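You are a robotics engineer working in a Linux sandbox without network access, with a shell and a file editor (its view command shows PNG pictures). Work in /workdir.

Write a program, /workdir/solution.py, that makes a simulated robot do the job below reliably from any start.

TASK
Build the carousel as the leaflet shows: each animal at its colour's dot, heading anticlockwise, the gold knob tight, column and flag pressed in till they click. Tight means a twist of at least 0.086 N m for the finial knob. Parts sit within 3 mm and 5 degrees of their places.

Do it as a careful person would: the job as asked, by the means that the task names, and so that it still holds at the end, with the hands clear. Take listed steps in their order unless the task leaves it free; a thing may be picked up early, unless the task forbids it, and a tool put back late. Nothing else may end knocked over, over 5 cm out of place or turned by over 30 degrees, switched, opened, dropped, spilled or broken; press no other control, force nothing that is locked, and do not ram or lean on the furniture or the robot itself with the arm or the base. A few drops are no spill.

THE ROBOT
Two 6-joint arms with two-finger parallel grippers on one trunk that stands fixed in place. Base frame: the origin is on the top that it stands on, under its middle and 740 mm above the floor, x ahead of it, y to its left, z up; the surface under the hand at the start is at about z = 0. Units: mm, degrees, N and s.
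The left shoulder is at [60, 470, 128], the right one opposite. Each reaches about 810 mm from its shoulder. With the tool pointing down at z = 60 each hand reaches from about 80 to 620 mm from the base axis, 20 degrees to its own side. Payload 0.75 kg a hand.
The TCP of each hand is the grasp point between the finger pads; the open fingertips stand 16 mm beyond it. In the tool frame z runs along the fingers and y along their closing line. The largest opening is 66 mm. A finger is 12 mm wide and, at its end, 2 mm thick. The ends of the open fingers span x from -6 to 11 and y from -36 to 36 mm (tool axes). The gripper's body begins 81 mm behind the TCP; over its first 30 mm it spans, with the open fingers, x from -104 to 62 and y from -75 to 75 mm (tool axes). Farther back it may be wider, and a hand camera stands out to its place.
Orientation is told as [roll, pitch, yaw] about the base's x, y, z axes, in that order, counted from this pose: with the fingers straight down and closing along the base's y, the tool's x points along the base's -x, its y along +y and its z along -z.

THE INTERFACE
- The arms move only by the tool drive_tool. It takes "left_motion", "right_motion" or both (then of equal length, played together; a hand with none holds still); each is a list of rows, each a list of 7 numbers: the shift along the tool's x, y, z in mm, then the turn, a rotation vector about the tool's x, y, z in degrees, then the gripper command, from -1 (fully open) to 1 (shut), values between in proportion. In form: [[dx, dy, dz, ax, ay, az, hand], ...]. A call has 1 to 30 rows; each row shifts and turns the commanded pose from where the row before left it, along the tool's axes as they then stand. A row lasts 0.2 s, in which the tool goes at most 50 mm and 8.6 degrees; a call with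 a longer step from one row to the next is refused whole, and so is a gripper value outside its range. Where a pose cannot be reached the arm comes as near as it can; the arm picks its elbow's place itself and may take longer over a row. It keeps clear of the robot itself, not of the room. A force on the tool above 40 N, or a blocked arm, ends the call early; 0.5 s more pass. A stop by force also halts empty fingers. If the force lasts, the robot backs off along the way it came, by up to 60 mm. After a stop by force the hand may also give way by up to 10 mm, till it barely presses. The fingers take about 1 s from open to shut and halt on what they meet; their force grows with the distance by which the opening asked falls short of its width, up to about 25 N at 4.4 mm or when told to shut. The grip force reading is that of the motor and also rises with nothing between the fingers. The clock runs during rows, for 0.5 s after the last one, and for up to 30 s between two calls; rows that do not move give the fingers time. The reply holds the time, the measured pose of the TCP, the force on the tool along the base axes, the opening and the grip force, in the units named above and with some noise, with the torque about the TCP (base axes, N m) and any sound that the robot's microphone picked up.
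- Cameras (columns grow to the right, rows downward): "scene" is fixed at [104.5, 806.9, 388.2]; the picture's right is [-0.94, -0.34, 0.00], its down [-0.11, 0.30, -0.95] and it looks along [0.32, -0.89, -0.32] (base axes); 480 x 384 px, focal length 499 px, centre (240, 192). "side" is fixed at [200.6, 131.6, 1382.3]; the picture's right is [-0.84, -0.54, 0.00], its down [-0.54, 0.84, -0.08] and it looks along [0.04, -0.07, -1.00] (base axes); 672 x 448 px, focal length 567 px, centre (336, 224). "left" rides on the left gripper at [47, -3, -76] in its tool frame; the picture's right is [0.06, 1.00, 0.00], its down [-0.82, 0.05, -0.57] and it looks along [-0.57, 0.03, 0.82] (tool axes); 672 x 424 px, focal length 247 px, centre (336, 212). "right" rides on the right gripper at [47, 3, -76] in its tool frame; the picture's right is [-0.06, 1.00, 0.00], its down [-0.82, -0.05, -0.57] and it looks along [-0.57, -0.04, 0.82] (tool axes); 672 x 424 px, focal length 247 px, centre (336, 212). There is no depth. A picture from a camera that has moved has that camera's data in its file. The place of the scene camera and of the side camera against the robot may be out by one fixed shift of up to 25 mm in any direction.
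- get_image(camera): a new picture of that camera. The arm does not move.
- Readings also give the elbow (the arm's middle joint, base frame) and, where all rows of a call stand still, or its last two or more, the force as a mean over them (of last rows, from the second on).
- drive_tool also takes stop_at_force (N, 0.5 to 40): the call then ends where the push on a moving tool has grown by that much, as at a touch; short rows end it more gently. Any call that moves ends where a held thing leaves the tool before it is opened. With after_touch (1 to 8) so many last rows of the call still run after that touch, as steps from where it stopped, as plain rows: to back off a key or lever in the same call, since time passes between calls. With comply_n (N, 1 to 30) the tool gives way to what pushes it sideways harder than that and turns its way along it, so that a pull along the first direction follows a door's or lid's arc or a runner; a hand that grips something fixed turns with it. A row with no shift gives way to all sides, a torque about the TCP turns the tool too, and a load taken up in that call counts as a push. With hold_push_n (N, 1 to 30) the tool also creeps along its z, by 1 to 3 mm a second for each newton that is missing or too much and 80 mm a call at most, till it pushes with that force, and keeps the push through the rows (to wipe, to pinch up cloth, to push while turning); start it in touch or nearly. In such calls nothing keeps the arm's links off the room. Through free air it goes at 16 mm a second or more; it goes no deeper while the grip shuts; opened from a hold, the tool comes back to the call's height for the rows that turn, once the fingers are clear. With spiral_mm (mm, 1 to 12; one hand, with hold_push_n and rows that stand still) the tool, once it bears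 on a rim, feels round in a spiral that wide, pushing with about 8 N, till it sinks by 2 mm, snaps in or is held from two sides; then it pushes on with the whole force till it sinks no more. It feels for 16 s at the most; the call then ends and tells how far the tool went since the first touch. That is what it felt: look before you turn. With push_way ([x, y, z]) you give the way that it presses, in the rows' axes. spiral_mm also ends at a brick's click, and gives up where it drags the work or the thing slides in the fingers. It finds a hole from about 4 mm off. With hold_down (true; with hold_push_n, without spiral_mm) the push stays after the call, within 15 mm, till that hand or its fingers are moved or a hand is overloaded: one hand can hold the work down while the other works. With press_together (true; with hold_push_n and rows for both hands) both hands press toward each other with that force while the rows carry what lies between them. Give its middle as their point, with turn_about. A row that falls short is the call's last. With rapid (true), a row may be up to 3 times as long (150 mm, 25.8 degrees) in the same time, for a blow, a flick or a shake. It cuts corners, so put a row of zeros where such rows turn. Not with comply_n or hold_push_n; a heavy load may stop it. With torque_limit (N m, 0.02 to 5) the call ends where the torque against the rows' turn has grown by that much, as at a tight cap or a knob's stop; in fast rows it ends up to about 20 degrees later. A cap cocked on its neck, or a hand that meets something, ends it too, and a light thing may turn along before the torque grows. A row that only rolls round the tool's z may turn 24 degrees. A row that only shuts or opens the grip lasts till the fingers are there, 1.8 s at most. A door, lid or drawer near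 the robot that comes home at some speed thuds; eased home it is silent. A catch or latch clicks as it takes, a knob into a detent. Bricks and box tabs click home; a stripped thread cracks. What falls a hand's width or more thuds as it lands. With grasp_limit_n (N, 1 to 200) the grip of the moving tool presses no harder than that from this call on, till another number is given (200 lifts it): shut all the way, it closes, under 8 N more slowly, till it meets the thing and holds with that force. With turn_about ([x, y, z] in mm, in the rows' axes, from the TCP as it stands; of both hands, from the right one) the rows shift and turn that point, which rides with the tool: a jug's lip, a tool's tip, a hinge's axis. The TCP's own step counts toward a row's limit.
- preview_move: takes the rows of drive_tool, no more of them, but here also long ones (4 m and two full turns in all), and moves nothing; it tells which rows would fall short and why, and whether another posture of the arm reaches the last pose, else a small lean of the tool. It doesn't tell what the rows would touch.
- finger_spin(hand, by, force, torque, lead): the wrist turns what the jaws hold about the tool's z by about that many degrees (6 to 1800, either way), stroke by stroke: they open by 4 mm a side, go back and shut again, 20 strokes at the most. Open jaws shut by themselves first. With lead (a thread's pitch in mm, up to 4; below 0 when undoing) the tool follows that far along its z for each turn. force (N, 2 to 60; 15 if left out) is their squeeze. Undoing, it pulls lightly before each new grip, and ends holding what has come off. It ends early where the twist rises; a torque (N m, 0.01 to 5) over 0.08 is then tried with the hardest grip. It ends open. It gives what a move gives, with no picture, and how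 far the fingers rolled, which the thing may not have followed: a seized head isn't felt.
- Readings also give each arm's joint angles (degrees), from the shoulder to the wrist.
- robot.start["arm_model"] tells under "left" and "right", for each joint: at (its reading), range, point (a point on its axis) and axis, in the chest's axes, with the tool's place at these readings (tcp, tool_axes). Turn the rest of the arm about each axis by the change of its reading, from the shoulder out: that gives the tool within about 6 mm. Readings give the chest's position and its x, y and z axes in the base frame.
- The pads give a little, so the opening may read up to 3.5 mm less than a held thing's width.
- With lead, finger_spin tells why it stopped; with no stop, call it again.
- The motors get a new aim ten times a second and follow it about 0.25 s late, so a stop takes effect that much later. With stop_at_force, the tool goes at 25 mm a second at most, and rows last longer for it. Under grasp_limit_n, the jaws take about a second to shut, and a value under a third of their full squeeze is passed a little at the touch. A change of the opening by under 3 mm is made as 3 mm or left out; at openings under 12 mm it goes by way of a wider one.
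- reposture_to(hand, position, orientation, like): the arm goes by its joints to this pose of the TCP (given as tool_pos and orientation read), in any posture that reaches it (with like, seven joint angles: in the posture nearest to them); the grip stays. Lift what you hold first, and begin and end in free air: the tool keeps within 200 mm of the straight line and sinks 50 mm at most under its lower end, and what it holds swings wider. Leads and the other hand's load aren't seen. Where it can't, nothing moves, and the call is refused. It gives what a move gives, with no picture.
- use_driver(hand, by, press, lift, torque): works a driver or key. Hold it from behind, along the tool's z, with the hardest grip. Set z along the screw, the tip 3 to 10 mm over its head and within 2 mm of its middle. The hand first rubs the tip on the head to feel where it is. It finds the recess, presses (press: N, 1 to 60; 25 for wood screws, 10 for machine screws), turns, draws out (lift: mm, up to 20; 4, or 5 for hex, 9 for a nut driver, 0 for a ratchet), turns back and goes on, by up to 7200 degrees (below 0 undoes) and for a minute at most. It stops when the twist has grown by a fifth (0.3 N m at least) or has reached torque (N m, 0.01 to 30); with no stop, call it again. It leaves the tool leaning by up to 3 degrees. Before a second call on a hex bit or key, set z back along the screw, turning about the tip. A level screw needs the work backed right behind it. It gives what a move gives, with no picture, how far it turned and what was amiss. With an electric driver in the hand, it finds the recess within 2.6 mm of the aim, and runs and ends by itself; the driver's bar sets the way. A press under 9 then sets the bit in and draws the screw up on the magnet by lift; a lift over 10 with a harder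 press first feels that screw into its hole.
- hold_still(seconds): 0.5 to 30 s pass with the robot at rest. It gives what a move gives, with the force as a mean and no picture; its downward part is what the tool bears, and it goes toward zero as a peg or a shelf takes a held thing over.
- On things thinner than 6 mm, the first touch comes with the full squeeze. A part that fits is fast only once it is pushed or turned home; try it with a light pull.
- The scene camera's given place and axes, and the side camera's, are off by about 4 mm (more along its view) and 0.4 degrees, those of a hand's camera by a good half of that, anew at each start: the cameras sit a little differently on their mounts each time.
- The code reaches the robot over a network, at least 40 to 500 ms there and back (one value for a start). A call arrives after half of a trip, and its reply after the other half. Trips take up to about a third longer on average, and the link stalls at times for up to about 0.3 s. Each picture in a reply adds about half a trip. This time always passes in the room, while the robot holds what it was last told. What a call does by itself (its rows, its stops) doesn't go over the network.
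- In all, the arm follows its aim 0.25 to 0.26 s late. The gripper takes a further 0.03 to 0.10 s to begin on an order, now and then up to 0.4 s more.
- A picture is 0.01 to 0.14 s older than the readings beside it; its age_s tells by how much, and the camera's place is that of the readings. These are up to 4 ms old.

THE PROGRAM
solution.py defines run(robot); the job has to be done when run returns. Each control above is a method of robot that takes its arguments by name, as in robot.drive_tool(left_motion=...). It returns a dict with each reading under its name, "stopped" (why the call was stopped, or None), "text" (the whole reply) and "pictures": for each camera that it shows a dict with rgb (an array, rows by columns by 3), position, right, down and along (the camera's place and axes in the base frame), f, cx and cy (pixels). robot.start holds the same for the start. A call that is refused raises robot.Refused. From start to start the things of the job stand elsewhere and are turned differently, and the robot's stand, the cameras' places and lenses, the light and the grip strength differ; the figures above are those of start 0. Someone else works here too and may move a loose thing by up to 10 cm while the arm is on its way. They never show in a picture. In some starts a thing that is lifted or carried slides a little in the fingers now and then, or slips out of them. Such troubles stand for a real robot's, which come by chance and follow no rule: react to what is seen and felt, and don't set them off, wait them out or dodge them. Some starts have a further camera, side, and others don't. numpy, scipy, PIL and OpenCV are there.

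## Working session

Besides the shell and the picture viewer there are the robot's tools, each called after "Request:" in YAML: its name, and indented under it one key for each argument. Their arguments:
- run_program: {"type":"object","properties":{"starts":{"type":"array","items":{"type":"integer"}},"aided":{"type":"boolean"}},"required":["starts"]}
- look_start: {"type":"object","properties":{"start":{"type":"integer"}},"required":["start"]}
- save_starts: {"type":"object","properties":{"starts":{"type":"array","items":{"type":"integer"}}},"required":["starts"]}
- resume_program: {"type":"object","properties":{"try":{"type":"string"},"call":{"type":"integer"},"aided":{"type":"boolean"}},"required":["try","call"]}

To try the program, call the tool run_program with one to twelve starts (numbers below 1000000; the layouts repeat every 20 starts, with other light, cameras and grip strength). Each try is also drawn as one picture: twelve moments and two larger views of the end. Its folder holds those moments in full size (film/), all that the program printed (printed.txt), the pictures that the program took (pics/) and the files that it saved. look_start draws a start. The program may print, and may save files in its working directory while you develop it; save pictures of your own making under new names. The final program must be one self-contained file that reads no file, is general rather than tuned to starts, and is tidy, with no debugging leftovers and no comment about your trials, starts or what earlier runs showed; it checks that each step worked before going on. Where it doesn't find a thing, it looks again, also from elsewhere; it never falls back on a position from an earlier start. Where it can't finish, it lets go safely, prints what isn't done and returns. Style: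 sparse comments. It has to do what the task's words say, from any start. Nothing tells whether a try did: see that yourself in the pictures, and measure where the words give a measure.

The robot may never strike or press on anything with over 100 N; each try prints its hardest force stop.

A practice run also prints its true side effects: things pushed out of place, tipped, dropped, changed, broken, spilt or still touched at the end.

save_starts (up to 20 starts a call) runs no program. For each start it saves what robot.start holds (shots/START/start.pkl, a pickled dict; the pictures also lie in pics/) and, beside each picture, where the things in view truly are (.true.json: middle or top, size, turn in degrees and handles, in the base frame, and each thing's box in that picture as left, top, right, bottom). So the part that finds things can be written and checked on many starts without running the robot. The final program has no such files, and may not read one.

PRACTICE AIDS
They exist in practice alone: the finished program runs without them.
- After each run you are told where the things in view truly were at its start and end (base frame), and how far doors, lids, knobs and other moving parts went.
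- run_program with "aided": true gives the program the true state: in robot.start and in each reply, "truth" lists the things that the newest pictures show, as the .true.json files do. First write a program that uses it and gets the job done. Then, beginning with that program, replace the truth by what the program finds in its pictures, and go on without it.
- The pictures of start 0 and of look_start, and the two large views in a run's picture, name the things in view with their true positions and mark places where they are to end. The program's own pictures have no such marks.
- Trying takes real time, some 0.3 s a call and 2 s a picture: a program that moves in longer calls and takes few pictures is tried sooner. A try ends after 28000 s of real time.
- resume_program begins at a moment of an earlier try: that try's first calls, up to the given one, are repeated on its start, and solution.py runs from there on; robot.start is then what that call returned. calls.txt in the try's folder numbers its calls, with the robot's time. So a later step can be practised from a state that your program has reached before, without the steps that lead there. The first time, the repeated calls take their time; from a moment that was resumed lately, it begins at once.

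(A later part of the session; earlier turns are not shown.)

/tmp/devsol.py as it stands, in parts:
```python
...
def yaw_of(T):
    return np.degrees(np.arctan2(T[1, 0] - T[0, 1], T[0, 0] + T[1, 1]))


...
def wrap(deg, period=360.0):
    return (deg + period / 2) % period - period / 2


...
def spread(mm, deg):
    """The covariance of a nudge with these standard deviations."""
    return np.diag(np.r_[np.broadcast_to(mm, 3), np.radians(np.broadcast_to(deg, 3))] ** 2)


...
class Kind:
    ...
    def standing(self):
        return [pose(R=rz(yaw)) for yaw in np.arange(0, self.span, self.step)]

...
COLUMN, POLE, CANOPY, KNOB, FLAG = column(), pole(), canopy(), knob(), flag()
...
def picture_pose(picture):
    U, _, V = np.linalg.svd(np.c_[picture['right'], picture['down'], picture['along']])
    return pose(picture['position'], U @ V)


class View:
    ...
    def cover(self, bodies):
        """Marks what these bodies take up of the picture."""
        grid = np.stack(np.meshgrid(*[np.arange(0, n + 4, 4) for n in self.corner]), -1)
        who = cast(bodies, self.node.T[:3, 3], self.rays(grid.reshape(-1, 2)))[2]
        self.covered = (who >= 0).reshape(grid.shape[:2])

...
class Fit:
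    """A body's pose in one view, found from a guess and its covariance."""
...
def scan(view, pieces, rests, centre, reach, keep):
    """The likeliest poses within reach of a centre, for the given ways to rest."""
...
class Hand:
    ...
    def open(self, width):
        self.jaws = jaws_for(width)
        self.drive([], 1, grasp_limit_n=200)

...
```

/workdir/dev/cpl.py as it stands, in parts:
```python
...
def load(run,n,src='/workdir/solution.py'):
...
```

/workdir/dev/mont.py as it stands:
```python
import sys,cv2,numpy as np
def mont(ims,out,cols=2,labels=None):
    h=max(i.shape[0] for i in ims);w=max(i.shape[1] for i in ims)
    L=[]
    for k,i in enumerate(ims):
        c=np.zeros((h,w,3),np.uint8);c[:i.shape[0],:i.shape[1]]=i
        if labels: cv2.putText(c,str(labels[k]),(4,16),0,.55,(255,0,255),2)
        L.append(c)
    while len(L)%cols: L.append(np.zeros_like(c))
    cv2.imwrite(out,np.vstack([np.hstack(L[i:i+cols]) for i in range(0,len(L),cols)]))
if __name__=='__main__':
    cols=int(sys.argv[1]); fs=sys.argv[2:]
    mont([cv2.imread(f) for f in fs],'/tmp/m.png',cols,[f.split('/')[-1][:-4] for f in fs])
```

View /tmp/m204.png

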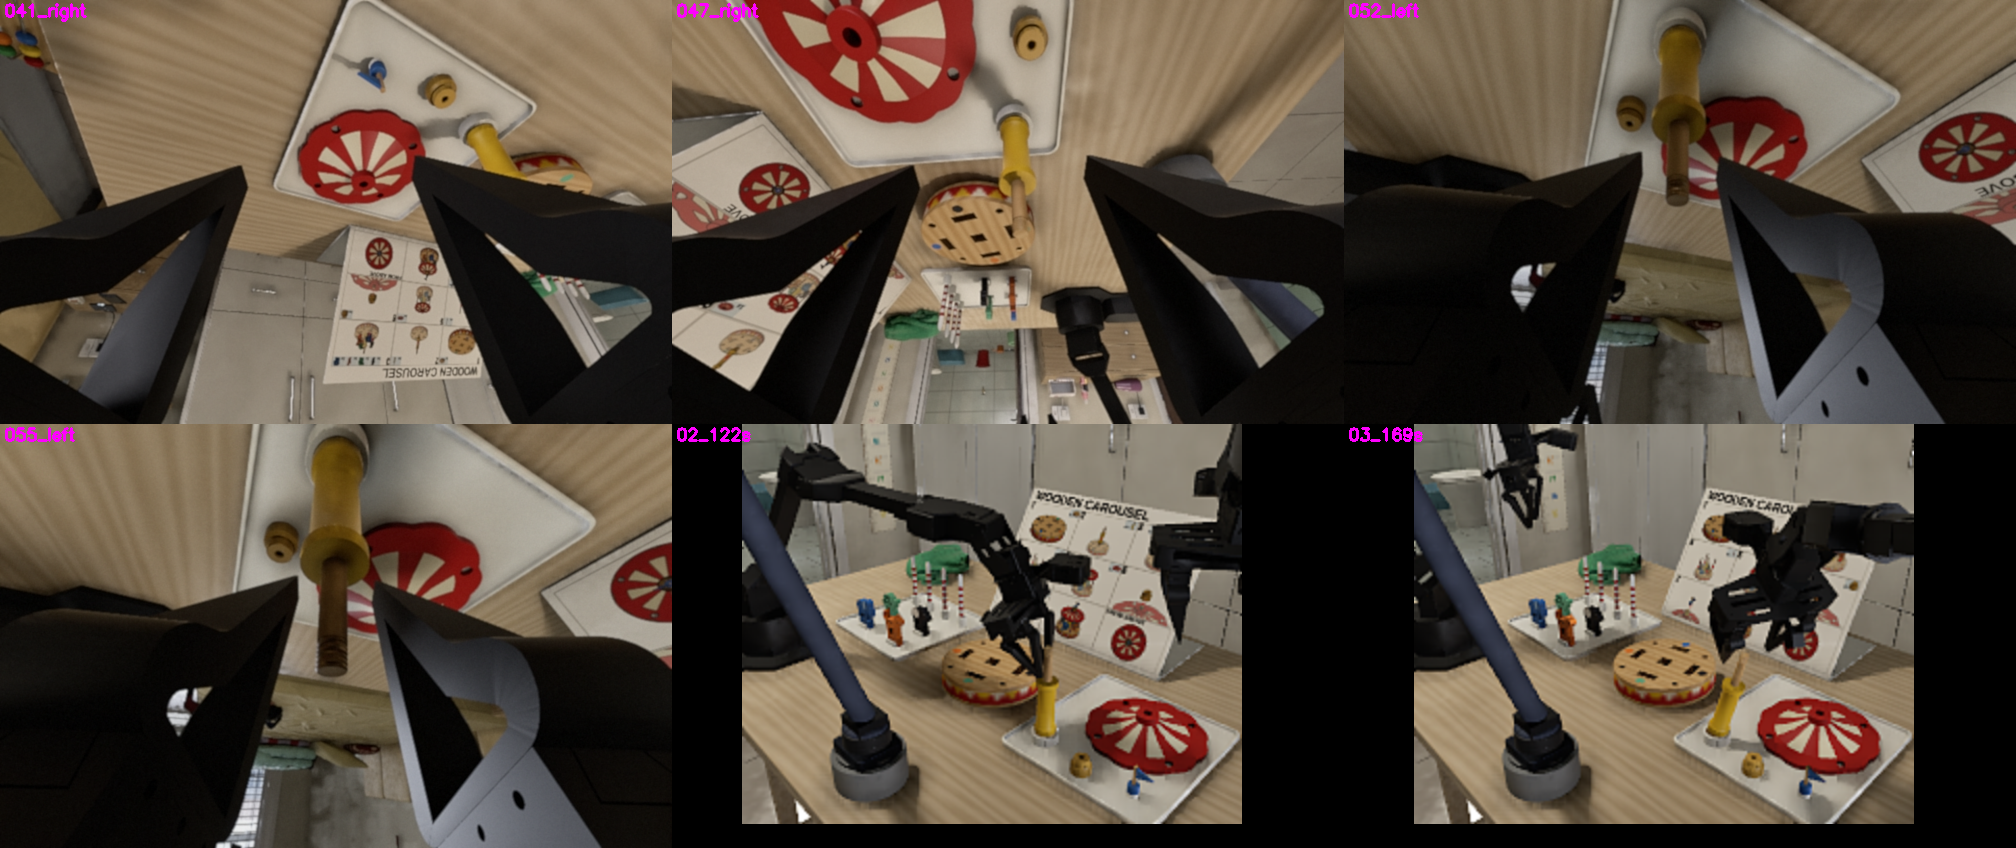

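```bash
cd /workdir/runs/022_start208; python3 ../../dev/mont.py 3 pics/050_right.png pics/061_right.png pics/070_right.png pics/079_right.png pics/087_right.png pics/093_right.png; cp /tmp/m.png /tmp/m208.png; cd ..; grep -h -A12 "^plan column .* fetch" 02[01]_start*/out.txt | grep -E "opening|TROUBLE" | awk '{print $1,$2}' | sort | uniq -c | sort -k3 -n | xargs; grep -c "column is not between" 02[01]_start*/out.txt 019*/out.txt | grep -v ':0'
```

```text
1 TROUBLE the 1 opening 0.0 6 opening 10.4 10 opening 10.5 10 opening 10.6
020_start124/out.txt:1
019_start124/out.txt:1
019_start127/out.txt:1
```

View /tmp/m208.png

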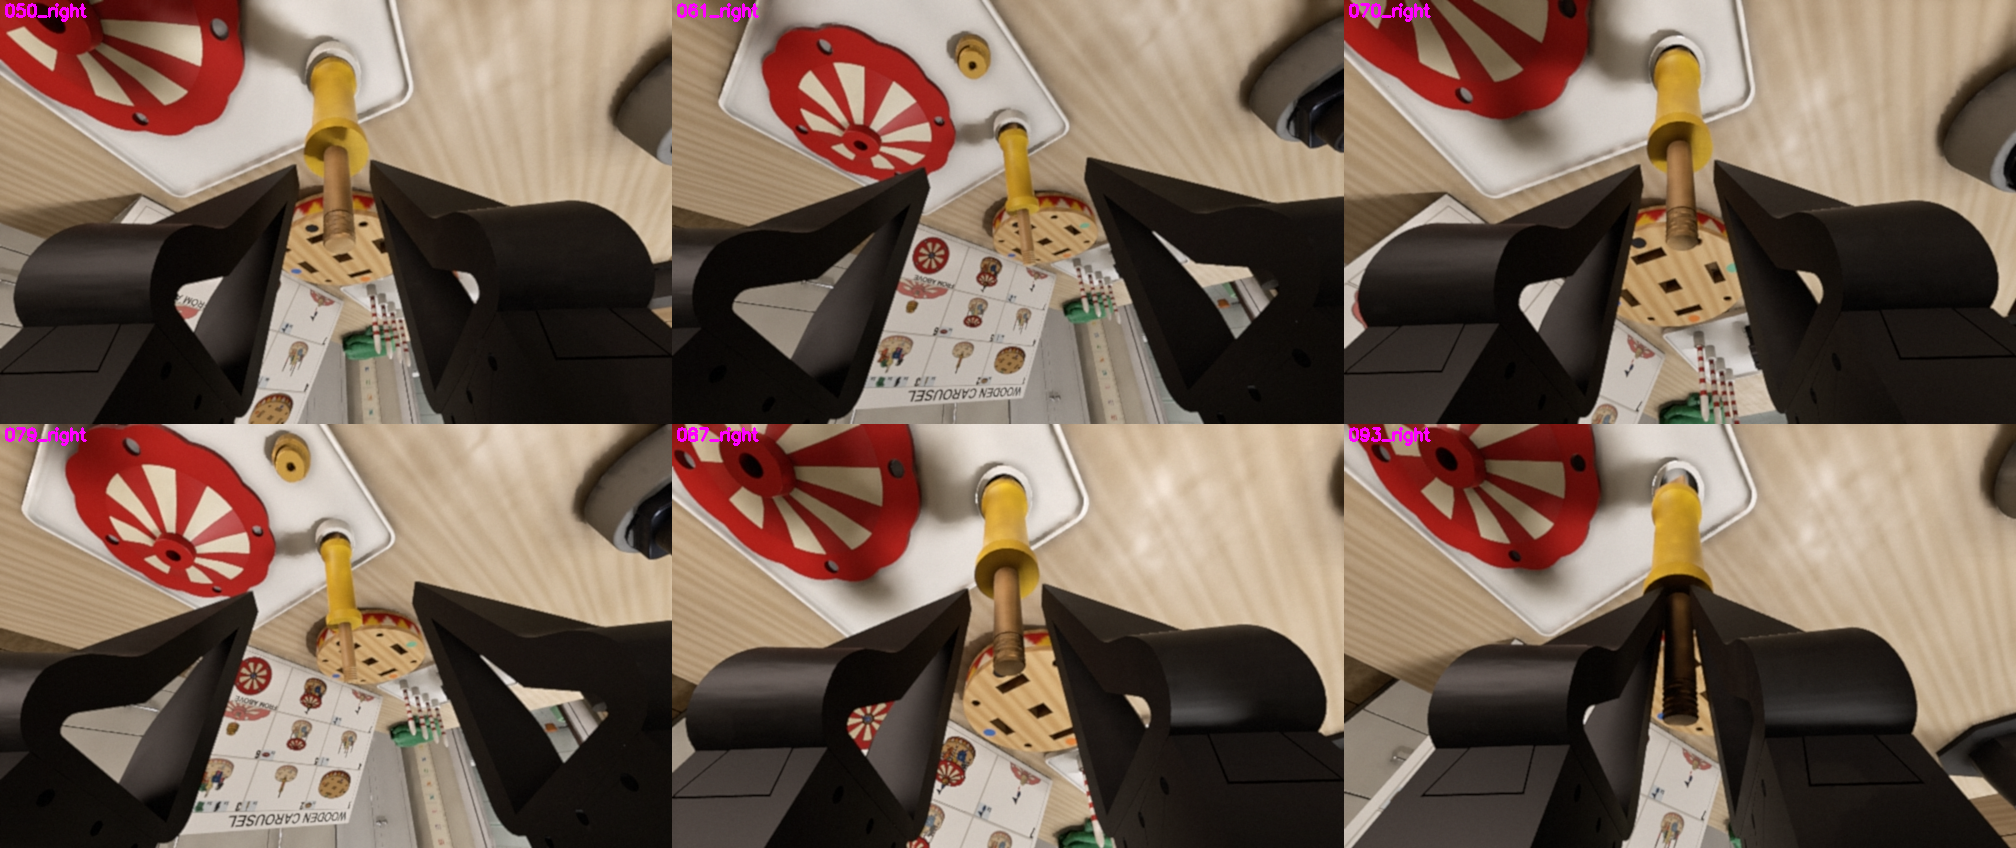

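```bash
cd /workdir/runs; for r in 020_start124 019_start124 019_start127; do echo == $r; grep -n -m1 -B16 -A3 "column is not between" $r/out.txt | cut -c1-190; done; echo; for r in 021_start16[1238]; do echo == $r;  grep -m1 -A7 "^plan column .* fetch" $r/out.txt | cut -c1-170; done
```

```text
== 020_start124
60-     see #36 r tapir True 86 0.65 [ 0.08 -0.04 -0.07] [0.01 0.01 0.03] chi 0 
61-     see #36 r elephant True 40 0.8 [ 0.31  0.24 -0.36] [0.01 0.02 0.09] chi 2 
62-     see #36 r pole False 48 0.0 [0. 0. 0.] [0. 0. 0.] chi -1 
63-     see #36 r pole True 54 0.78 [-0.34  0.19  0.35] [ -0.01  -0.01 -14.33] chi 2 
64-     see #36 r pole False 60 0.0 [0. 0. 0.] [0. 0. 0.] chi -1 
65-     see #36 r pole True 59 0.73 [-0.2   0.19  0.41] [-0.02 -0.01  1.35] chi 1 
66-     see #36 r canopy True 299 0.95 [-0.07  0.04  0.21] [-0.02 -0.02 -0.03] chi 1 
67-     see #36 r knob True 68 0.79 [-0.02  0.15  0.43] [ 0.08 -0.05 -0.74] chi 3 
68-== checkpoint 36 survey t=96 real 165
69-plan column left fetch True [291.39  67.51  22.07] lean 25 t=96
70-     see #40 l column True 149 0.71 [-0.28 -0.08  0.31] [ 0.    0.09 -0.13] chi 2 
71-     see #42 l column True 187 0.63 [-0.    0.08  0.05] [-0.03  0.04  0.19] chi 1 
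72-   miss [ 0.47 -1.03  1.97]
73-   miss [ 0.1   0.59 -2.61]
74-   miss [-0.61  0.13 -0.59]
75-   opening 0.0
76:TROUBLE the column is not between the fingers
77-     see #65 r plinth True 204 0.82 [ 0.07  0.09 -0.  ] [ 0.   -0.    0.01] chi 0 
78-     see #65 r tapir True 49 0.8 [0.01 0.03 0.07] [-0.   -0.02 -0.01] chi 0 
79-     see #65 r pole False 66 0.0 [0. 0. 0.] [0. 0. 0.] chi -1 
== 019_start124
57-     see #36 r column True 71 0.65 [-0.76 -0.81  0.44] [ 0.   -0.03 -2.85] chi 1 
58-     see #36 r tiger True 42 0.98 [0.13 0.13 0.11] [ 0.01 -0.05  0.1 ] chi 2 
59-     see #36 r turtle True 128 0.91 [-0.17  0.12  0.11] [-0.01 -0.01 -0.02] chi 2 
60-     see #36 r tapir True 89 0.76 [ 0.19 -0.08 -0.11] [0.01 0.   0.07] chi 2 
61-     see #36 r pole True 54 0.8 [-0.18  0.13  0.38] [-0.01 -0.04 10.07] chi 2 
62-     see #36 r pole True 48 0.54 [0.06 0.02 0.46] [-0.02 -0.04  4.83] chi 2 
63-     see #36 r pole False 50 0.0 [0. 0. 0.] [0. 0. 0.] chi -1 
64-     see #36 r pole False 56 0.0 [0. 0. 0.] [0. 0. 0.] chi -1 
65-     see #36 r canopy True 295 0.95 [0.02 0.1  0.18] [-0.03 -0.02 -0.03] chi 2 
66-     see #36 r knob True 68 0.85 [-0.08  0.04  0.63] [ 0.07 -0.02  4.  ] chi 3 
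67-== checkpoint 36 survey t=103 real 228
68-plan column left fetch True [291.42  67.3   22.05] lean 25 t=103
69-     see #40 l column True 154 0.66 [-0.28 -0.14  0.18] [-0.04  0.1  -0.24] chi 1 
70-     see #42 l column True 185 0.64 [0.05 0.1  0.02] [0.01 0.01 0.11] chi 1 
71-   miss [ 0.16 -0.96  2.88]
72-   opening 28.3
73:TROUBLE the column is not between the fingers
74-     see #52 r plinth True 210 0.73 [ 0.06  0.1  -0.  ] [ 0.   -0.    0.01] chi 1 
75-     see #52 r turtle True 28 0.75 [ 0.02 -0.08 -0.13] [ 0.01 -0.    0.  ] chi 1 
76-     see #52 r tapir True 49 0.78 [-0.05  0.02  0.06] [-0.    0.01 -0.02] chi 0 
== 019_start127
46-     votes [16.89 70.21 55.79 67.09] -168.1
47-     spot #32 column True [ 166.62 -110.01   79.65] yaw -3 tilt 0 [(44, 0.8), (43, 0.79), (116, 0.16), (106, 0.1), (80, 0.12), (96, 0.14)] 0.8s
48-     spot #32 canopy True [ 286.15 -207.19   24.39] yaw 13 tilt 0 [(365, 0.89), (381, 0.11), (357, 0.71), (374, 0.08), (351, 0.07), (361, 0.08), (357, 0.7)] 3.2s
49-     spot #32 knob True [ 151.98 -191.88   14.12] yaw -2 tilt 0 [(55, 0.91), (55, 0.35), (62, 0.31), (43, 0.33), (43, 0.14), (50, 0.24)] 0.3s
50-     spot #32 flag True [ 165.38 -267.05   25.95] yaw -91 tilt 0 [(35, 0.86), (36, 0.81), (36, 0.58), (36, 0.56), (35, 0.83), (36, 0.67)] 4.7s
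51-     see #34 r plinth True 29 0.93 [ 0.61  0.26 -0.01] [ 0.   -0.    0.09] chi 0 
52-     see #34 r column True 28 0.89 [ 0.06  0.07 -0.14] [-0.07 -0.04  0.91] chi 1 
53-     see #34 r canopy True 322 0.93 [-0.87  0.31 -0.27] [ 0.09 -0.09  0.06] chi 6 
54-     see #34 r knob True 58 0.79 [-0.03 -1.1   0.75] [-0.02 -0.04 -4.22] chi 1 
55-     see #34 r flag True 61 0.9 [-0.1  -0.33  0.03] [ 0.05 -0.03  3.06] chi 1 
56-== checkpoint 34 survey t=101 real 229
57-plan column left fetch True [309.51  74.27  22.16] lean 15 t=101
58-     see #38 l column True 136 0.87 [-0.07 -0.29  0.92] [ 0.03 -0.05 -0.66] chi 3 
59-     see #40 l column True 183 0.8 [-0.02 -0.04  0.04] [-0.   -0.02 -0.03] chi 1 
60-   miss [ 0.75 -0.29  5.3 ]
61-   opening 28.6
62:TROUBLE the column is not between the fingers
63-     see #52 r plinth True 213 0.75 [ 0.16  0.21 -0.  ] [ 0.01 -0.    0.04] chi 1 
64-     see #52 r tiger True 92 0.75 [0.01 0.   0.02] [-0.   -0.01  0.01] chi 0 
65-     see #52 r turtle True 91 0.65 [-0.05  0.03  0.06] [ 0.   -0.01  0.03] chi 0 

== 021_start161
plan column right fetch True [325.78  42.9   22.08] lean 15 t=101
     see #39 r column True 129 0.72 [-0.04  0.01  0.04] [0.02 0.   4.48] chi 0 
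     see #41 r column True 153 0.76 [-0.03 -0.01 -0.03] [-0.01  0.01  0.02] chi 0 
   miss [ 0.41 -0.09  0.16]
   opening 10.6
     see #46 r column True 109 0.77 [-0.92 -0.48  1.44] [ 0.03 -0.05  0.01] chi 2 
plan column right held True [325.85  42.86  22.08] lean 15 t=117
     see #48 r column True 103 0.67 [-0.06  0.01  0.01] [-0.02 -0.    0.01] chi 0 
== 021_start162
plan column right fetch True [365.92  21.35  22.11] lean 15 t=88
     see #39 r column True 122 0.69 [0.07 0.02 0.02] [-0.   -0.02  1.79] chi 0 
     see #41 r column True 146 0.71 [0.06 0.02 0.13] [ 0.   -0.01  0.16] chi 1 
   miss [ 0.02 -0.24 -0.16]
   opening 10.5
     see #46 r column True 103 0.7 [-0.16  0.16  0.93] [ 0.31 -0.12 -0.  ] chi 0 
plan column right held True [366.02  21.51  22.1 ] lean 15 t=100
     see #48 r column True 112 0.78 [-2.58  1.82 -2.89] [-0.32  0.45  0.57] chi 295 gain 0.26
== 021_start163
plan column right fetch True [347.3   40.39  22.16] lean 15 t=86
     see #37 r column True 132 0.77 [-0.45  0.1   0.82] [-0.05 -0.04  0.61] chi 5 
     see #39 r column True 150 0.79 [-0.01 -0.04  0.12] [ 0.   -0.01  0.07] chi 0 
   miss [-0.27 -0.56 -0.32]
   opening 10.6
     see #46 r column True 111 0.77 [ 0.41 -0.62 -0.22] [ 0.09 -0.48  0.03] chi 1 
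FORCED regrip
plan column right held False [145.  75.   0.] lean 15 t=103
== 021_start168
plan column right fetch True [358.15  14.29  22.14] lean 15 t=84
     see #37 r column True 117 0.68 [-0.07 -0.12  0.69] [-0.06 -0.2  -0.68] chi 5 
     see #39 r column True 135 0.76 [ 0.01 -0.18  0.25] [ 0.01 -0.08  0.2 ] chi 2 
   miss [-0.36 -0.52  0.12]
   opening 10.5
     see #44 r column True 106 0.72 [-1.4  -1.35 -0.42] [-1.57  1.26 -0.13] chi 2 
plan column right held True [356.26  13.73  22.11] lean 17 t=98
     see #46 r column True 102 0.79 [-0.09 -0.01  0.01] [-0.02  0.02  0.05] chi 0 
```

```bash
cd /workdir/runs; grep -h "^TROUBLE" 02[01]_start*/out.txt | sort | uniq -c | sort -rn; echo; for r in 021_start* 020_start*; do echo -n "$r: "; awk '/^plan column .* held True/{f=1} /done column/{f=0} f' $r/out.txt | grep -E '^   P|snap' | cut -c1-60 | xargs; done; for s in 200 204 208 206 207; do echo $s; ls 022_start$s/film | xargs; done
```

```text
     17 TROUBLE neither hand can bring the pole to its place
      6 TROUBLE the canopy is still turned
      2 TROUBLE the tapir does not go in
      2 TROUBLE the pole is not where it was
      2 TROUBLE the flag is not held as it seemed
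      1 TROUBLE the pole does not go home
      1 TROUBLE the elephant does not go in
      1 TROUBLE the column is not between the fingers
      1 TROUBLE the column does not go in
      1 TROUBLE the carousel is not where it was

021_start161: #97 [heard: snap] P -0.6 [-4.2 -8.3 15.3]
021_start162: #96 [heard: snap] P -1.1 [-2.7 -5.3 6.9]
021_start163: #114 [heard: snap] P -0.5 [ 5. -6.9 24.8]
021_start165: #131 [heard: snap] P -0.8 [ 0.8 0.4 17.7]
021_start168: #92 [heard: snap] P -0.5 [ 1.6 -1.4 16.3]
021_start169: #98 [heard: snap] P -0.4 [-2.8 -4.9 18.2]
021_start170: #88 [heard: snap] P -0.9 [ 3.6 5.7 14.9]
021_start173: #96 [heard: snap] P -0.2 [-3.2 -4.2 9.1]
021_start174: #88 [heard: snap] P 0.2 [ 4. 7.3 18. ]
021_start176: #98 [heard: snap] P -1.4 [-4.1 -5.2 8.2]
021_start178: #98 [heard: snap] P -1.2 [-2.3 -1.3 12.5]
021_start179: #100 [heard: snap] P -2.7 [-2.9 -1.2 19.8]
020_start112: #96 [heard: snap] P -1.5 [-0.7 -5.7 14.6]
020_start120: #105 [heard: snap] P -2.2 [ 1.1 2.9 31.4]
020_start124: #116 [heard: snap] P -0.5 [ 4.2 9.6 12.2]
020_start127: #111 [heard: snap] P -0.9 [ 1.2 -2.7 15.9]
020_start138: #183 [heard: snap] P -1.2 [-3.3 -3.8 18.2]
020_start142: #143 [heard: snap] P -1.5 [ 1. -1. 17.1]
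020_start143: #90 [heard: snap] P -1.0 [0.3 0.5 3.1]
020_start145: #94 [heard: snap] P -1.6 [-1.8 -3.6 16.6]
020_start148: #91 [heard: snap] P -0.7 [ 0.5 -0.9 13.4]
020_start149: #95 [heard: snap] P -0.6 [ 0.8 3. 22.5]
020_start150: #90 [heard: snap] P -1.1 [ 2. 3.6 15. ]
020_start153: #93 [heard: snap] P -1.4 [-0.1 -1.4 23.9]
200
00_0s.png 01_63s.png 02_108s.png 03_178s.png 04_279s.png 05_396s.png 06_607s.png 07_818s.png 08_1007s.png 09_1254s.png 10_1463s.png 11_1776s.png
204
00_0s.png 01_60s.png 02_122s.png 03_169s.png 04_256s.png 05_367s.png 06_568s.png 07_790s.png 08_973s.png 09_1149s.png 10_1423s.png 11_1580s.png
208
00_0s.png 01_56s.png 02_96s.png 03_145s.png 04_221s.png 05_307s.png 06_485s.png 07_680s.png 08_897s.png 09_1050s.png 10_1226s.png 11_1385s.png
206
00_0s.png 01_57s.png 02_104s.png 03_159s.png 04_222s.png 05_320s.png 06_505s.png 07_705s.png 08_919s.png 09_1078s.png 10_1259s.png 11_1396s.png
207
00_0s.png 01_59s.png 02_108s.png 03_168s.png 04_257s.png 05_356s.png 06_453s.png 07_622s.png 08_853s.png 09_1050s.png 10_1227s.png 11_1367s.png
```

```bash
cd /workdir/runs; cat > ../dev/pl.py <<'E'
"pl.py RUNDIR t0 t1 : the program's pictures between two robot times"
import sys,glob,os
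d,t0,t1=sys.argv[1],float(sys.argv[2]),float(sys.argv[3])
T=[float(l.split()[1]) for l in open(d+'/calls.txt') if 'get_image' in l]; N=[int(l.split()[0]) for l in open(d+'/calls.txt') if 'get_image' in l]
P=sorted((p for p in glob.glob(d+'/pics/*.png') if not os.path.basename(p).startswith('000')),key=lambda p:int(os.path.basename(p).split('_')[0]))
import json
print(' '.join('%s(#%d,%.0fs,%s)'%(os.path.basename(p)[:-4],n,t,','.join('%.0f'%v for v in json.load(open(p[:-4]+'.json'))['position'])) for p,t,n in zip(P,T,N) if t0<=t<=t1))
E
python3 ../dev/pl.py 022_start208 880 1075; echo; python3 ../dev/pl.py 022_start204 1000 1180; echo; grep -h -B12 -A8 -m1 "canopy is not where" 02[01]_start*/out.txt | cut -c1-170 | head -70
```

```text
624_right(#576,880s,125,-32,148) 625_left(#577,881s,274,127,179) 644_right(#596,896s,124,-31,148) 645_left(#597,896s,274,127,153) 650_right(#601,902s,124,-31,148) 651_left(#602,902s,266,146,212) 654_left(#605,909s,347,221,208) 656_left(#607,914s,170,107,210) 659_right(#610,921s,350,-200,208) 661_right(#612,926s,170,-88,210) 664_right(#615,932s,304,-362,136) 667_right(#618,936s,198,-354,240) 669_right(#620,941s,216,-245,201) 672_right(#622,945s,182,-428,214) 675_right(#625,950s,293,-335,136) 677_right(#627,952s,296,-331,122) 682_right(#632,958s,300,-324,141) 684_right(#634,964s,319,-45,288) 687_left(#637,983s,393,215,236) 688_right(#638,983s,321,-47,281) 690_left(#640,985s,394,215,236) 691_right(#641,985s,320,-48,278) 733_left(#682,1019s,396,215,234) 734_right(#683,1019s,319,-50,221) 738_left(#687,1024s,396,215,234) 739_right(#688,1024s,313,-61,259) 743_right(#692,1036s,303,-269,110) 745_right(#694,1038s,296,-269,94) 750_right(#699,1044s,291,-266,117) 753_right(#701,1050s,312,-43,259) 756_left(#704,1061s,382,160,239) 757_right(#705,1061s,312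,-43,252) 759_left(#707,1063s,382,159,239) 760_right(#708,1063s,314,-44,251)

602_left(#552,1007s,325,453,179) 604_left(#554,1014s,190,172,202) 608_right(#557,1030s,144,-80,181) 609_left(#558,1030s,191,173,192) 611_right(#560,1032s,144,-80,181) 612_left(#561,1033s,190,173,185) 632_right(#581,1053s,144,-79,181) 633_left(#582,1053s,191,173,159) 637_right(#586,1060s,144,-78,181) 638_left(#587,1060s,179,191,217) 641_left(#590,1068s,290,289,218) 643_left(#592,1074s,105,189,213) 646_right(#595,1081s,318,-144,214) 649_right(#597,1086s,106,-64,216) 652_right(#600,1094s,242,-167,122) 655_right(#603,1100s,202,-305,247) 657_right(#605,1104s,197,-190,208) 659_right(#607,1109s,206,-374,219) 662_right(#610,1117s,224,-145,123) 664_right(#612,1119s,231,-147,108) 672_right(#620,1130s,241,-150,129) 674_right(#622,1137s,268,-11,278) 678_left(#625,1151s,396,257,252) 679_right(#626,1151s,269,-11,276) 681_left(#628,1154s,396,257,253) 682_right(#629,1154s,269,-11,270)
```

```bash
cd /workdir/runs; python3 ../dev/mont.py 3 022_start208/pics/{034_right,664_right,667_right,675_right}.png 022_start204/pics/{652_right,662_right}.png; cp /tmp/m.png /tmp/mc.png; python3 ../dev/pl.py 022_start206 950 1100; echo;  python3 ../dev/pl.py 022_start207 880 1060
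```

```text
647_left(#598,967s,444,191,249) 648_right(#599,967s,252,-13,236) 653_right(#603,980s,245,-8,292) 656_left(#606,996s,148,200,278) 657_right(#607,996s,242,-6,283) 659_left(#609,998s,148,200,277) 660_right(#610,998s,244,-8,279) 705_left(#654,1040s,148,200,275) 706_right(#655,1040s,243,-10,222) 710_left(#659,1046s,148,199,275) 711_right(#660,1046s,234,-22,257) 715_right(#664,1059s,307,-264,111) 717_right(#666,1061s,302,-262,97) 725_right(#674,1071s,295,-262,120) 728_right(#676,1078s,252,-10,266) 731_left(#679,1090s,377,167,246) 732_right(#680,1090s,252,-11,262) 734_left(#682,1092s,377,167,246) 735_right(#683,1093s,253,-11,255)

578_right(#532,880s,279,2,284) 581_left(#535,892s,156,219,251) 582_right(#536,893s,278,3,274) 584_left(#538,894s,156,219,250) 585_right(#539,895s,278,3,273) 625_left(#578,937s,155,218,248) 626_right(#579,937s,279,-0,227) 631_right(#583,947s,292,-5,283) 635_left(#587,964s,409,257,255) 636_right(#588,965s,293,-4,275) 638_left(#590,967s,409,257,254) 639_right(#591,967s,292,-4,271) 684_left(#635,1007s,410,257,250) 685_right(#636,1007s,290,-6,212) 689_left(#640,1012s,410,257,250) 690_right(#641,1013s,286,-26,242) 695_left(#646,1032s,139,-91,91) 697_left(#648,1033s,145,-97,76) 706_left(#657,1044s,146,-110,100) 709_left(#659,1050s,262,144,256)
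```

View /tmp/mc.png

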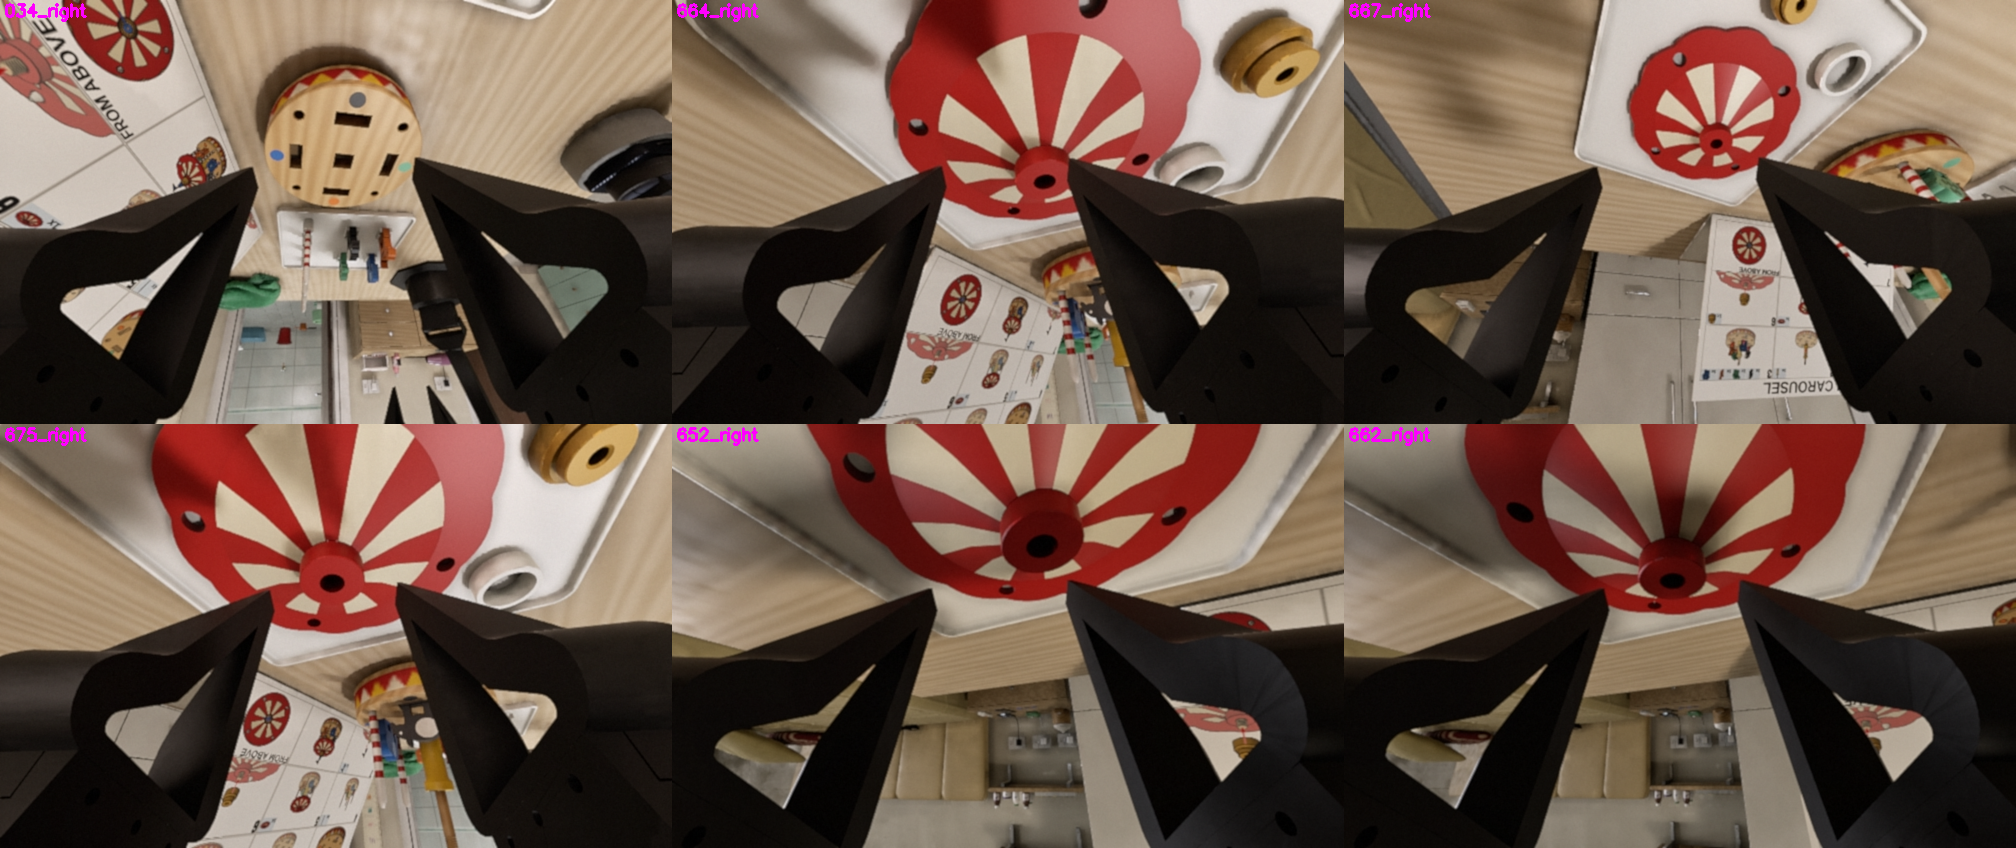

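```bash
cd /workdir/runs; python3 - <<'E'
import cv2,glob,numpy as np,sys
sys.path.insert(0,'../dev'); from mont import mont
ims=[];lab=[]
for s in (208,204,200):
    F=sorted(glob.glob('022_start%d/film/*.png'%s))
    for f in [F[1],F[6],F[7],F[8]]:
        i=cv2.imread(f); ims.append(i); lab.append('%d %s'%(s,f.split('_')[-1][:-4]))
print(ims[0].shape); mont(ims,'/tmp/mf.png',4,lab)
E
```

```text
(400, 640, 3)
```

View /tmp/mf.png

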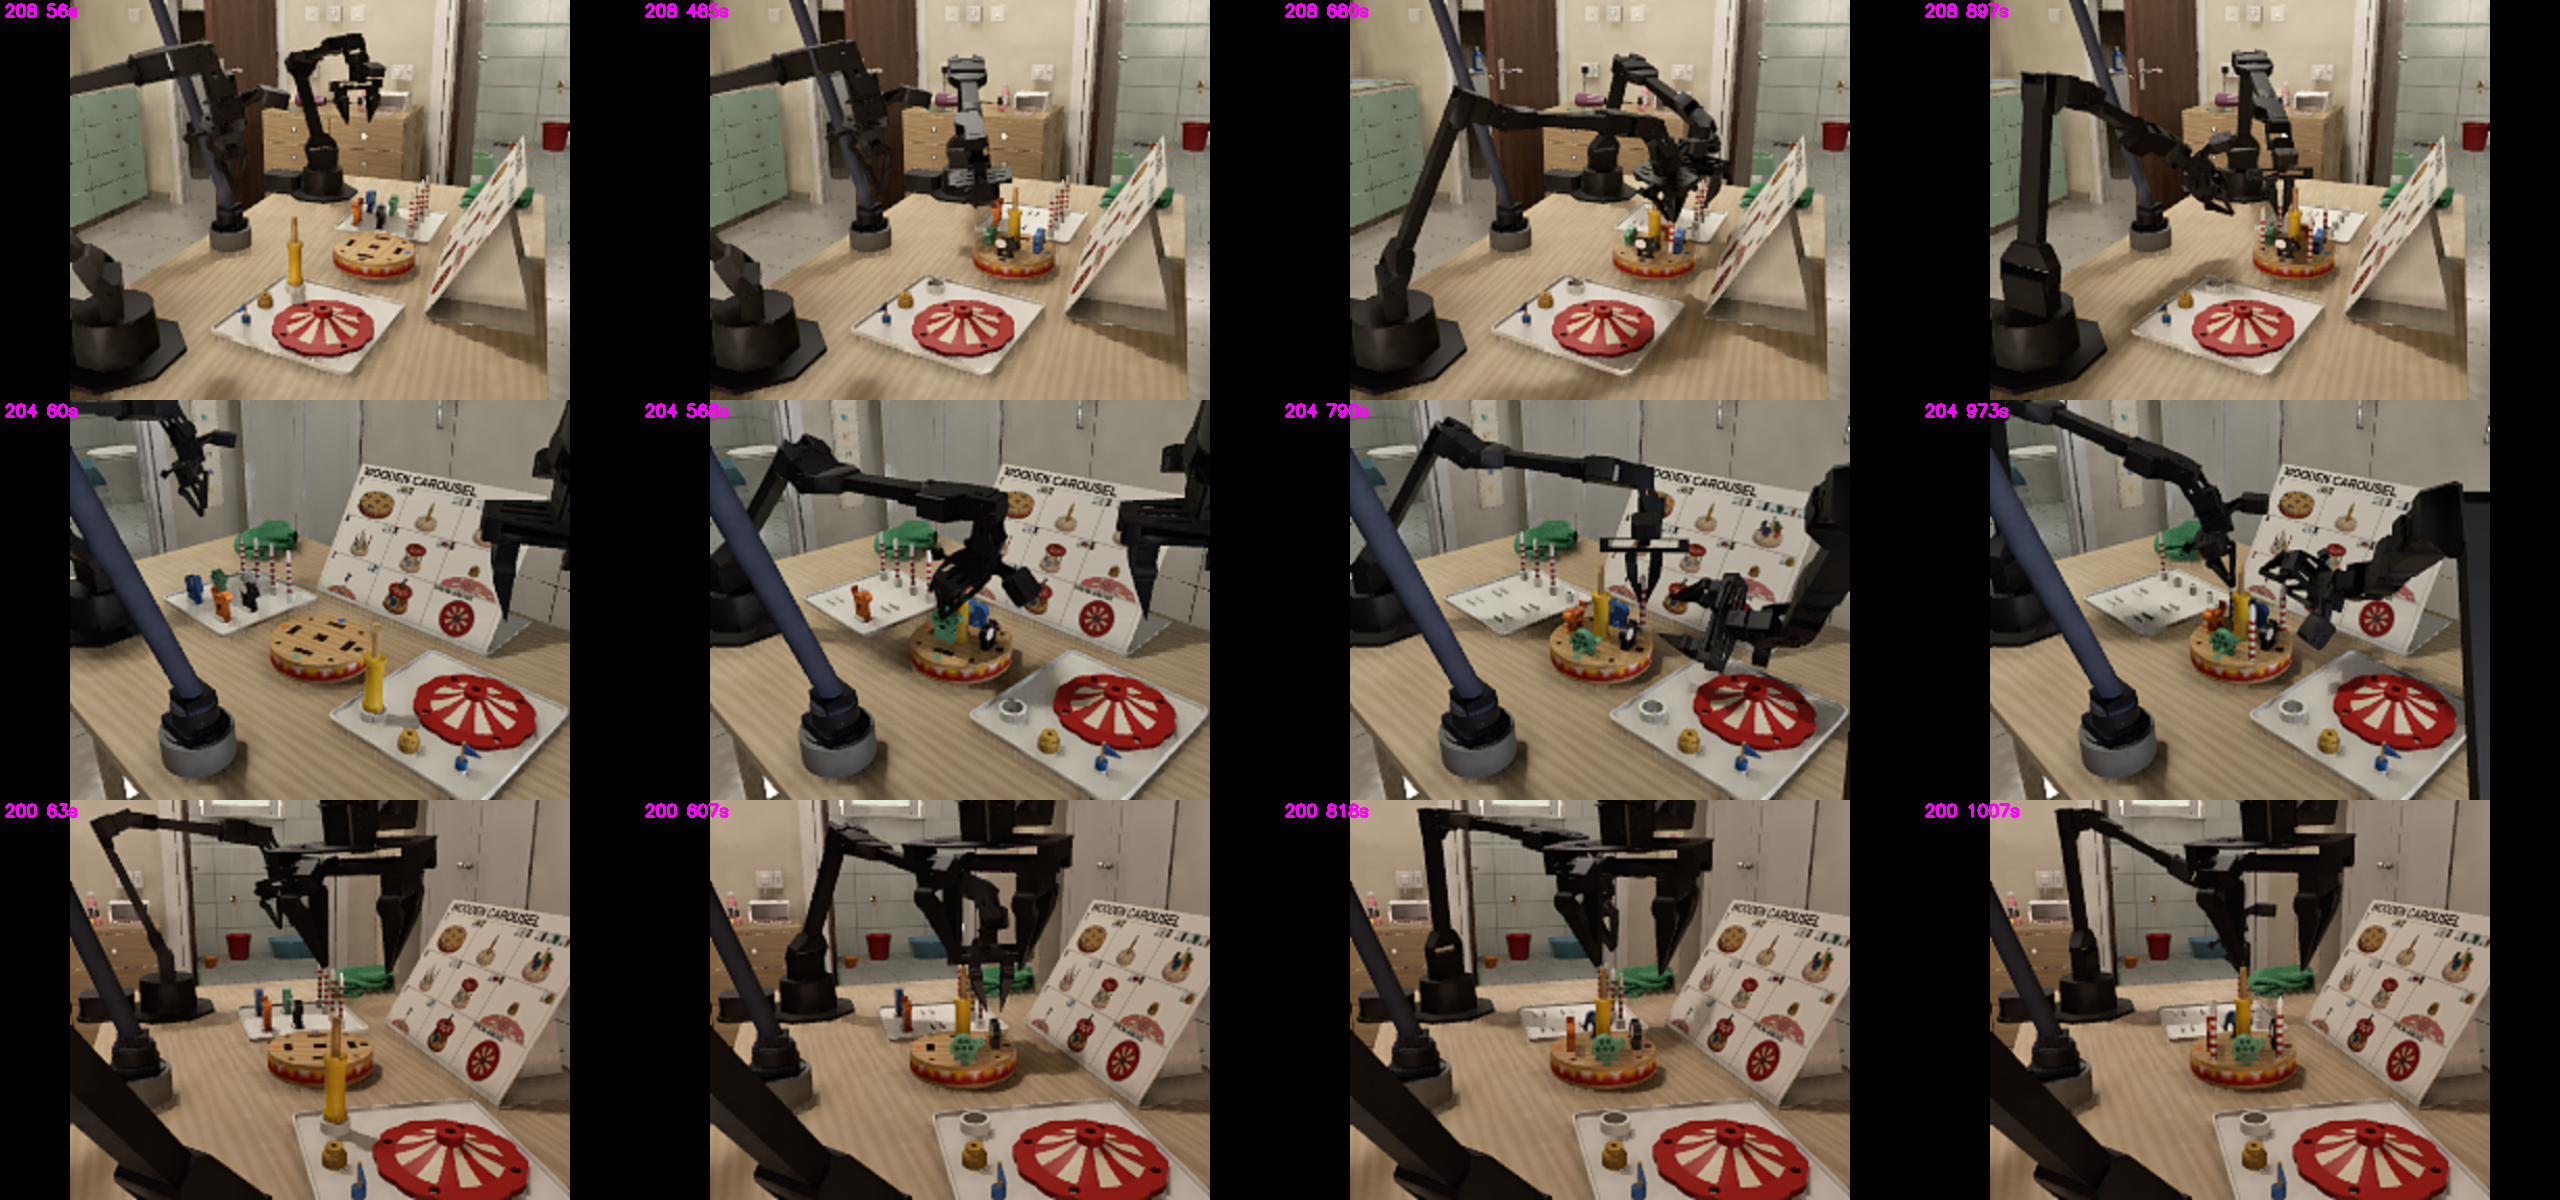

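```bash
cd /workdir/dev; export OMP_NUM_THREADS=1 OPENBLAS_NUM_THREADS=1; python3 pl.py ../runs/022_start200 1130 1270; cat > /tmp/rel.py <<'E'
import sys,json,cv2,numpy as np
sys.path.insert(0,'/workdir/dev')
from task import *
np.set_printoptions(precision=1,suppress=True)
class N: pass
def look(path,guesses):
    j=json.load(open(path+'.json')); j['rgb']=cv2.imread(path+'.png')[...,::-1]; n=N(); n.T=picture_pose(j); v=View(j,n); v.cover([]); out={}
    for name,kind,c in guesses:
        best=None
        for T in scan(v,kind.pieces,kind.standing(),np.array([*c,4.]),60,4):
            for tw in [np.eye(4)]+kind.twins:
                f=Fit(v,kind.pieces,T@tw,spread([5,5,1.5],[2,2,5]),[],np.random.default_rng(0))
                if f.count>20 and (best is None or f.merit>best.merit): best=f
        if best: out[name]=best
    c=out['canopy']; print(path.split('/')[-3][-3:],path.split('/')[-1],'canopy',c.T[:3,3],'yaw %.1f q %.2f'%(wrap(yaw_of(c.T),90),c.quality),[(k,'q%.2f'%f.quality,(c.T[:2,3]-f.T[:2,3]).round(1).tolist()) for k,f in out.items() if k!='canopy'],flush=True)
for s,pics,c,k in ((208,'039_right 041_right 061_right 664_right 667_right 669_right 675_right',(347,-288),(217,-250)),(204,'041_right 047_right 652_right 655_right 657_right 662_right',(347,-207),(213,-191))):
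    print('true start',c,np.subtract(c,k))
    for p in pics.split(): look('/workdir/runs/022_start%d/pics/%s'%(s,p),[('canopy',CANOPY,c),('knob',KNOB,k)])
E
python3 /tmp/rel.py
```

```text
685_right(#630,1153s,203,-108,185) 686_left(#631,1154s,219,145,156) 690_right(#635,1160s,203,-108,184) 691_left(#636,1161s,210,160,213) 694_left(#639,1169s,306,245,212) 696_left(#641,1175s,112,141,211) 699_right(#644,1183s,320,-194,216) 702_right(#646,1189s,120,-101,213) 705_right(#649,1197s,269,-280,137) 708_right(#652,1202s,188,-361,246) 710_right(#654,1207s,223,-249,207) 712_right(#656,1213s,177,-438,219) 715_right(#659,1219s,334,-351,138) 717_right(#661,1221s,336,-348,124) 724_right(#668,1232s,335,-342,143) 726_right(#670,1239s,260,-39,295) 730_left(#673,1256s,246,215,262) 731_right(#674,1256s,260,-40,288) 733_left(#676,1259s,246,215,262) 734_right(#677,1260s,260,-41,284)
true start (347, -288) [130 -38]Traceback (most recent call last):
  File "/tmp/rel.py", line 18, in <module>
    for p in pics.split(): look('/workdir/runs/022_start%d/pics/%s'%(s,p),[('canopy',CANOPY,c),('knob',KNOB,k)])
                           ~~~~^^^^^^^^^^^^^^^^^^^^^^^^^^^^^^^^^^^^^^^^^^^^^^^^^^^^^^^^^^^^^^^^^^^^^^^^^^^^^^^^^
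  File "/tmp/rel.py", line 15, in look
    c=out['canopy']; print(path.split('/')[-3][-3:],path.split('/')[-1],'canopy',c.T[:3,3],'yaw %.1f q %.2f'%(wrap(yaw_of(c.T),90),c.quality),[(k,'q%.2f'%f.quality,(c.T[:2,3]-f.T[:2,3]).round(1).tolist()) for k,f in out.items() if k!='canopy'],flush=True)
      ~~~^^^^^^^^^^
KeyError: 'canopy'
```

```bash
cd /workdir/dev; export OMP_NUM_THREADS=1 OPENBLAS_NUM_THREADS=1; sed -i "s/    c=out\['canopy'\];/    if 'canopy' not in out: return\n    c=out['canopy'];/; s/,(204,'041_right/,(200,'041_right 044_right 705_right 708_right 710_right 715_right',(354,-298),(223,-262)),(204,'041_right/" /tmp/rel.py; python3 /tmp/rel.py
```

```text
true start (347, -288) [130 -38]
208 041_right canopy [ 367.1 -296.3    6.9] yaw 3.8 q 0.91 [('knob', 'q0.71', [132.3, -32.7])]
208 061_right canopy [ 369.  -288.1   12.2] yaw 4.4 q 0.91 [('knob', 'q0.81', [131.1, -32.9])]
208 664_right canopy [ 334.5 -264.8   -3.3] yaw 6.4 q 0.84 [('knob', 'q0.16', [110.0, 3.8])]
208 667_right canopy [ 346.9 -271.     1.5] yaw 5.0 q 0.92 [('knob', 'q0.70', [118.9, -4.1])]
208 669_right canopy [ 349.8 -265.5    6.8] yaw 5.7 q 0.94 []
208 675_right canopy [ 336.9 -263.5   -1.6] yaw 6.4 q 0.90 [('knob', 'q0.54', [114.0, 0.9])]
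true start (354, -298) [131 -36]Traceback (most recent call last):
  File "/tmp/rel.py", line 19, in <module>
    for p in pics.split(): look('/workdir/runs/022_start%d/pics/%s'%(s,p),[('canopy',CANOPY,c),('knob',KNOB,k)])
                           ~~~~^^^^^^^^^^^^^^^^^^^^^^^^^^^^^^^^^^^^^^^^^^^^^^^^^^^^^^^^^^^^^^^^^^^^^^^^^^^^^^^^^
  File "/tmp/rel.py", line 7, in look
    j=json.load(open(path+'.json')); j['rgb']=cv2.imread(path+'.png')[...,::-1]; n=N(); n.T=picture_pose(j); v=View(j,n); v.cover([]); out={}
                ~~~~^^^^^^^^^^^^^^
FileNotFoundError: [Errno 2] No such file or directory: '/workdir/runs/022_start200/pics/044_right.json'
```

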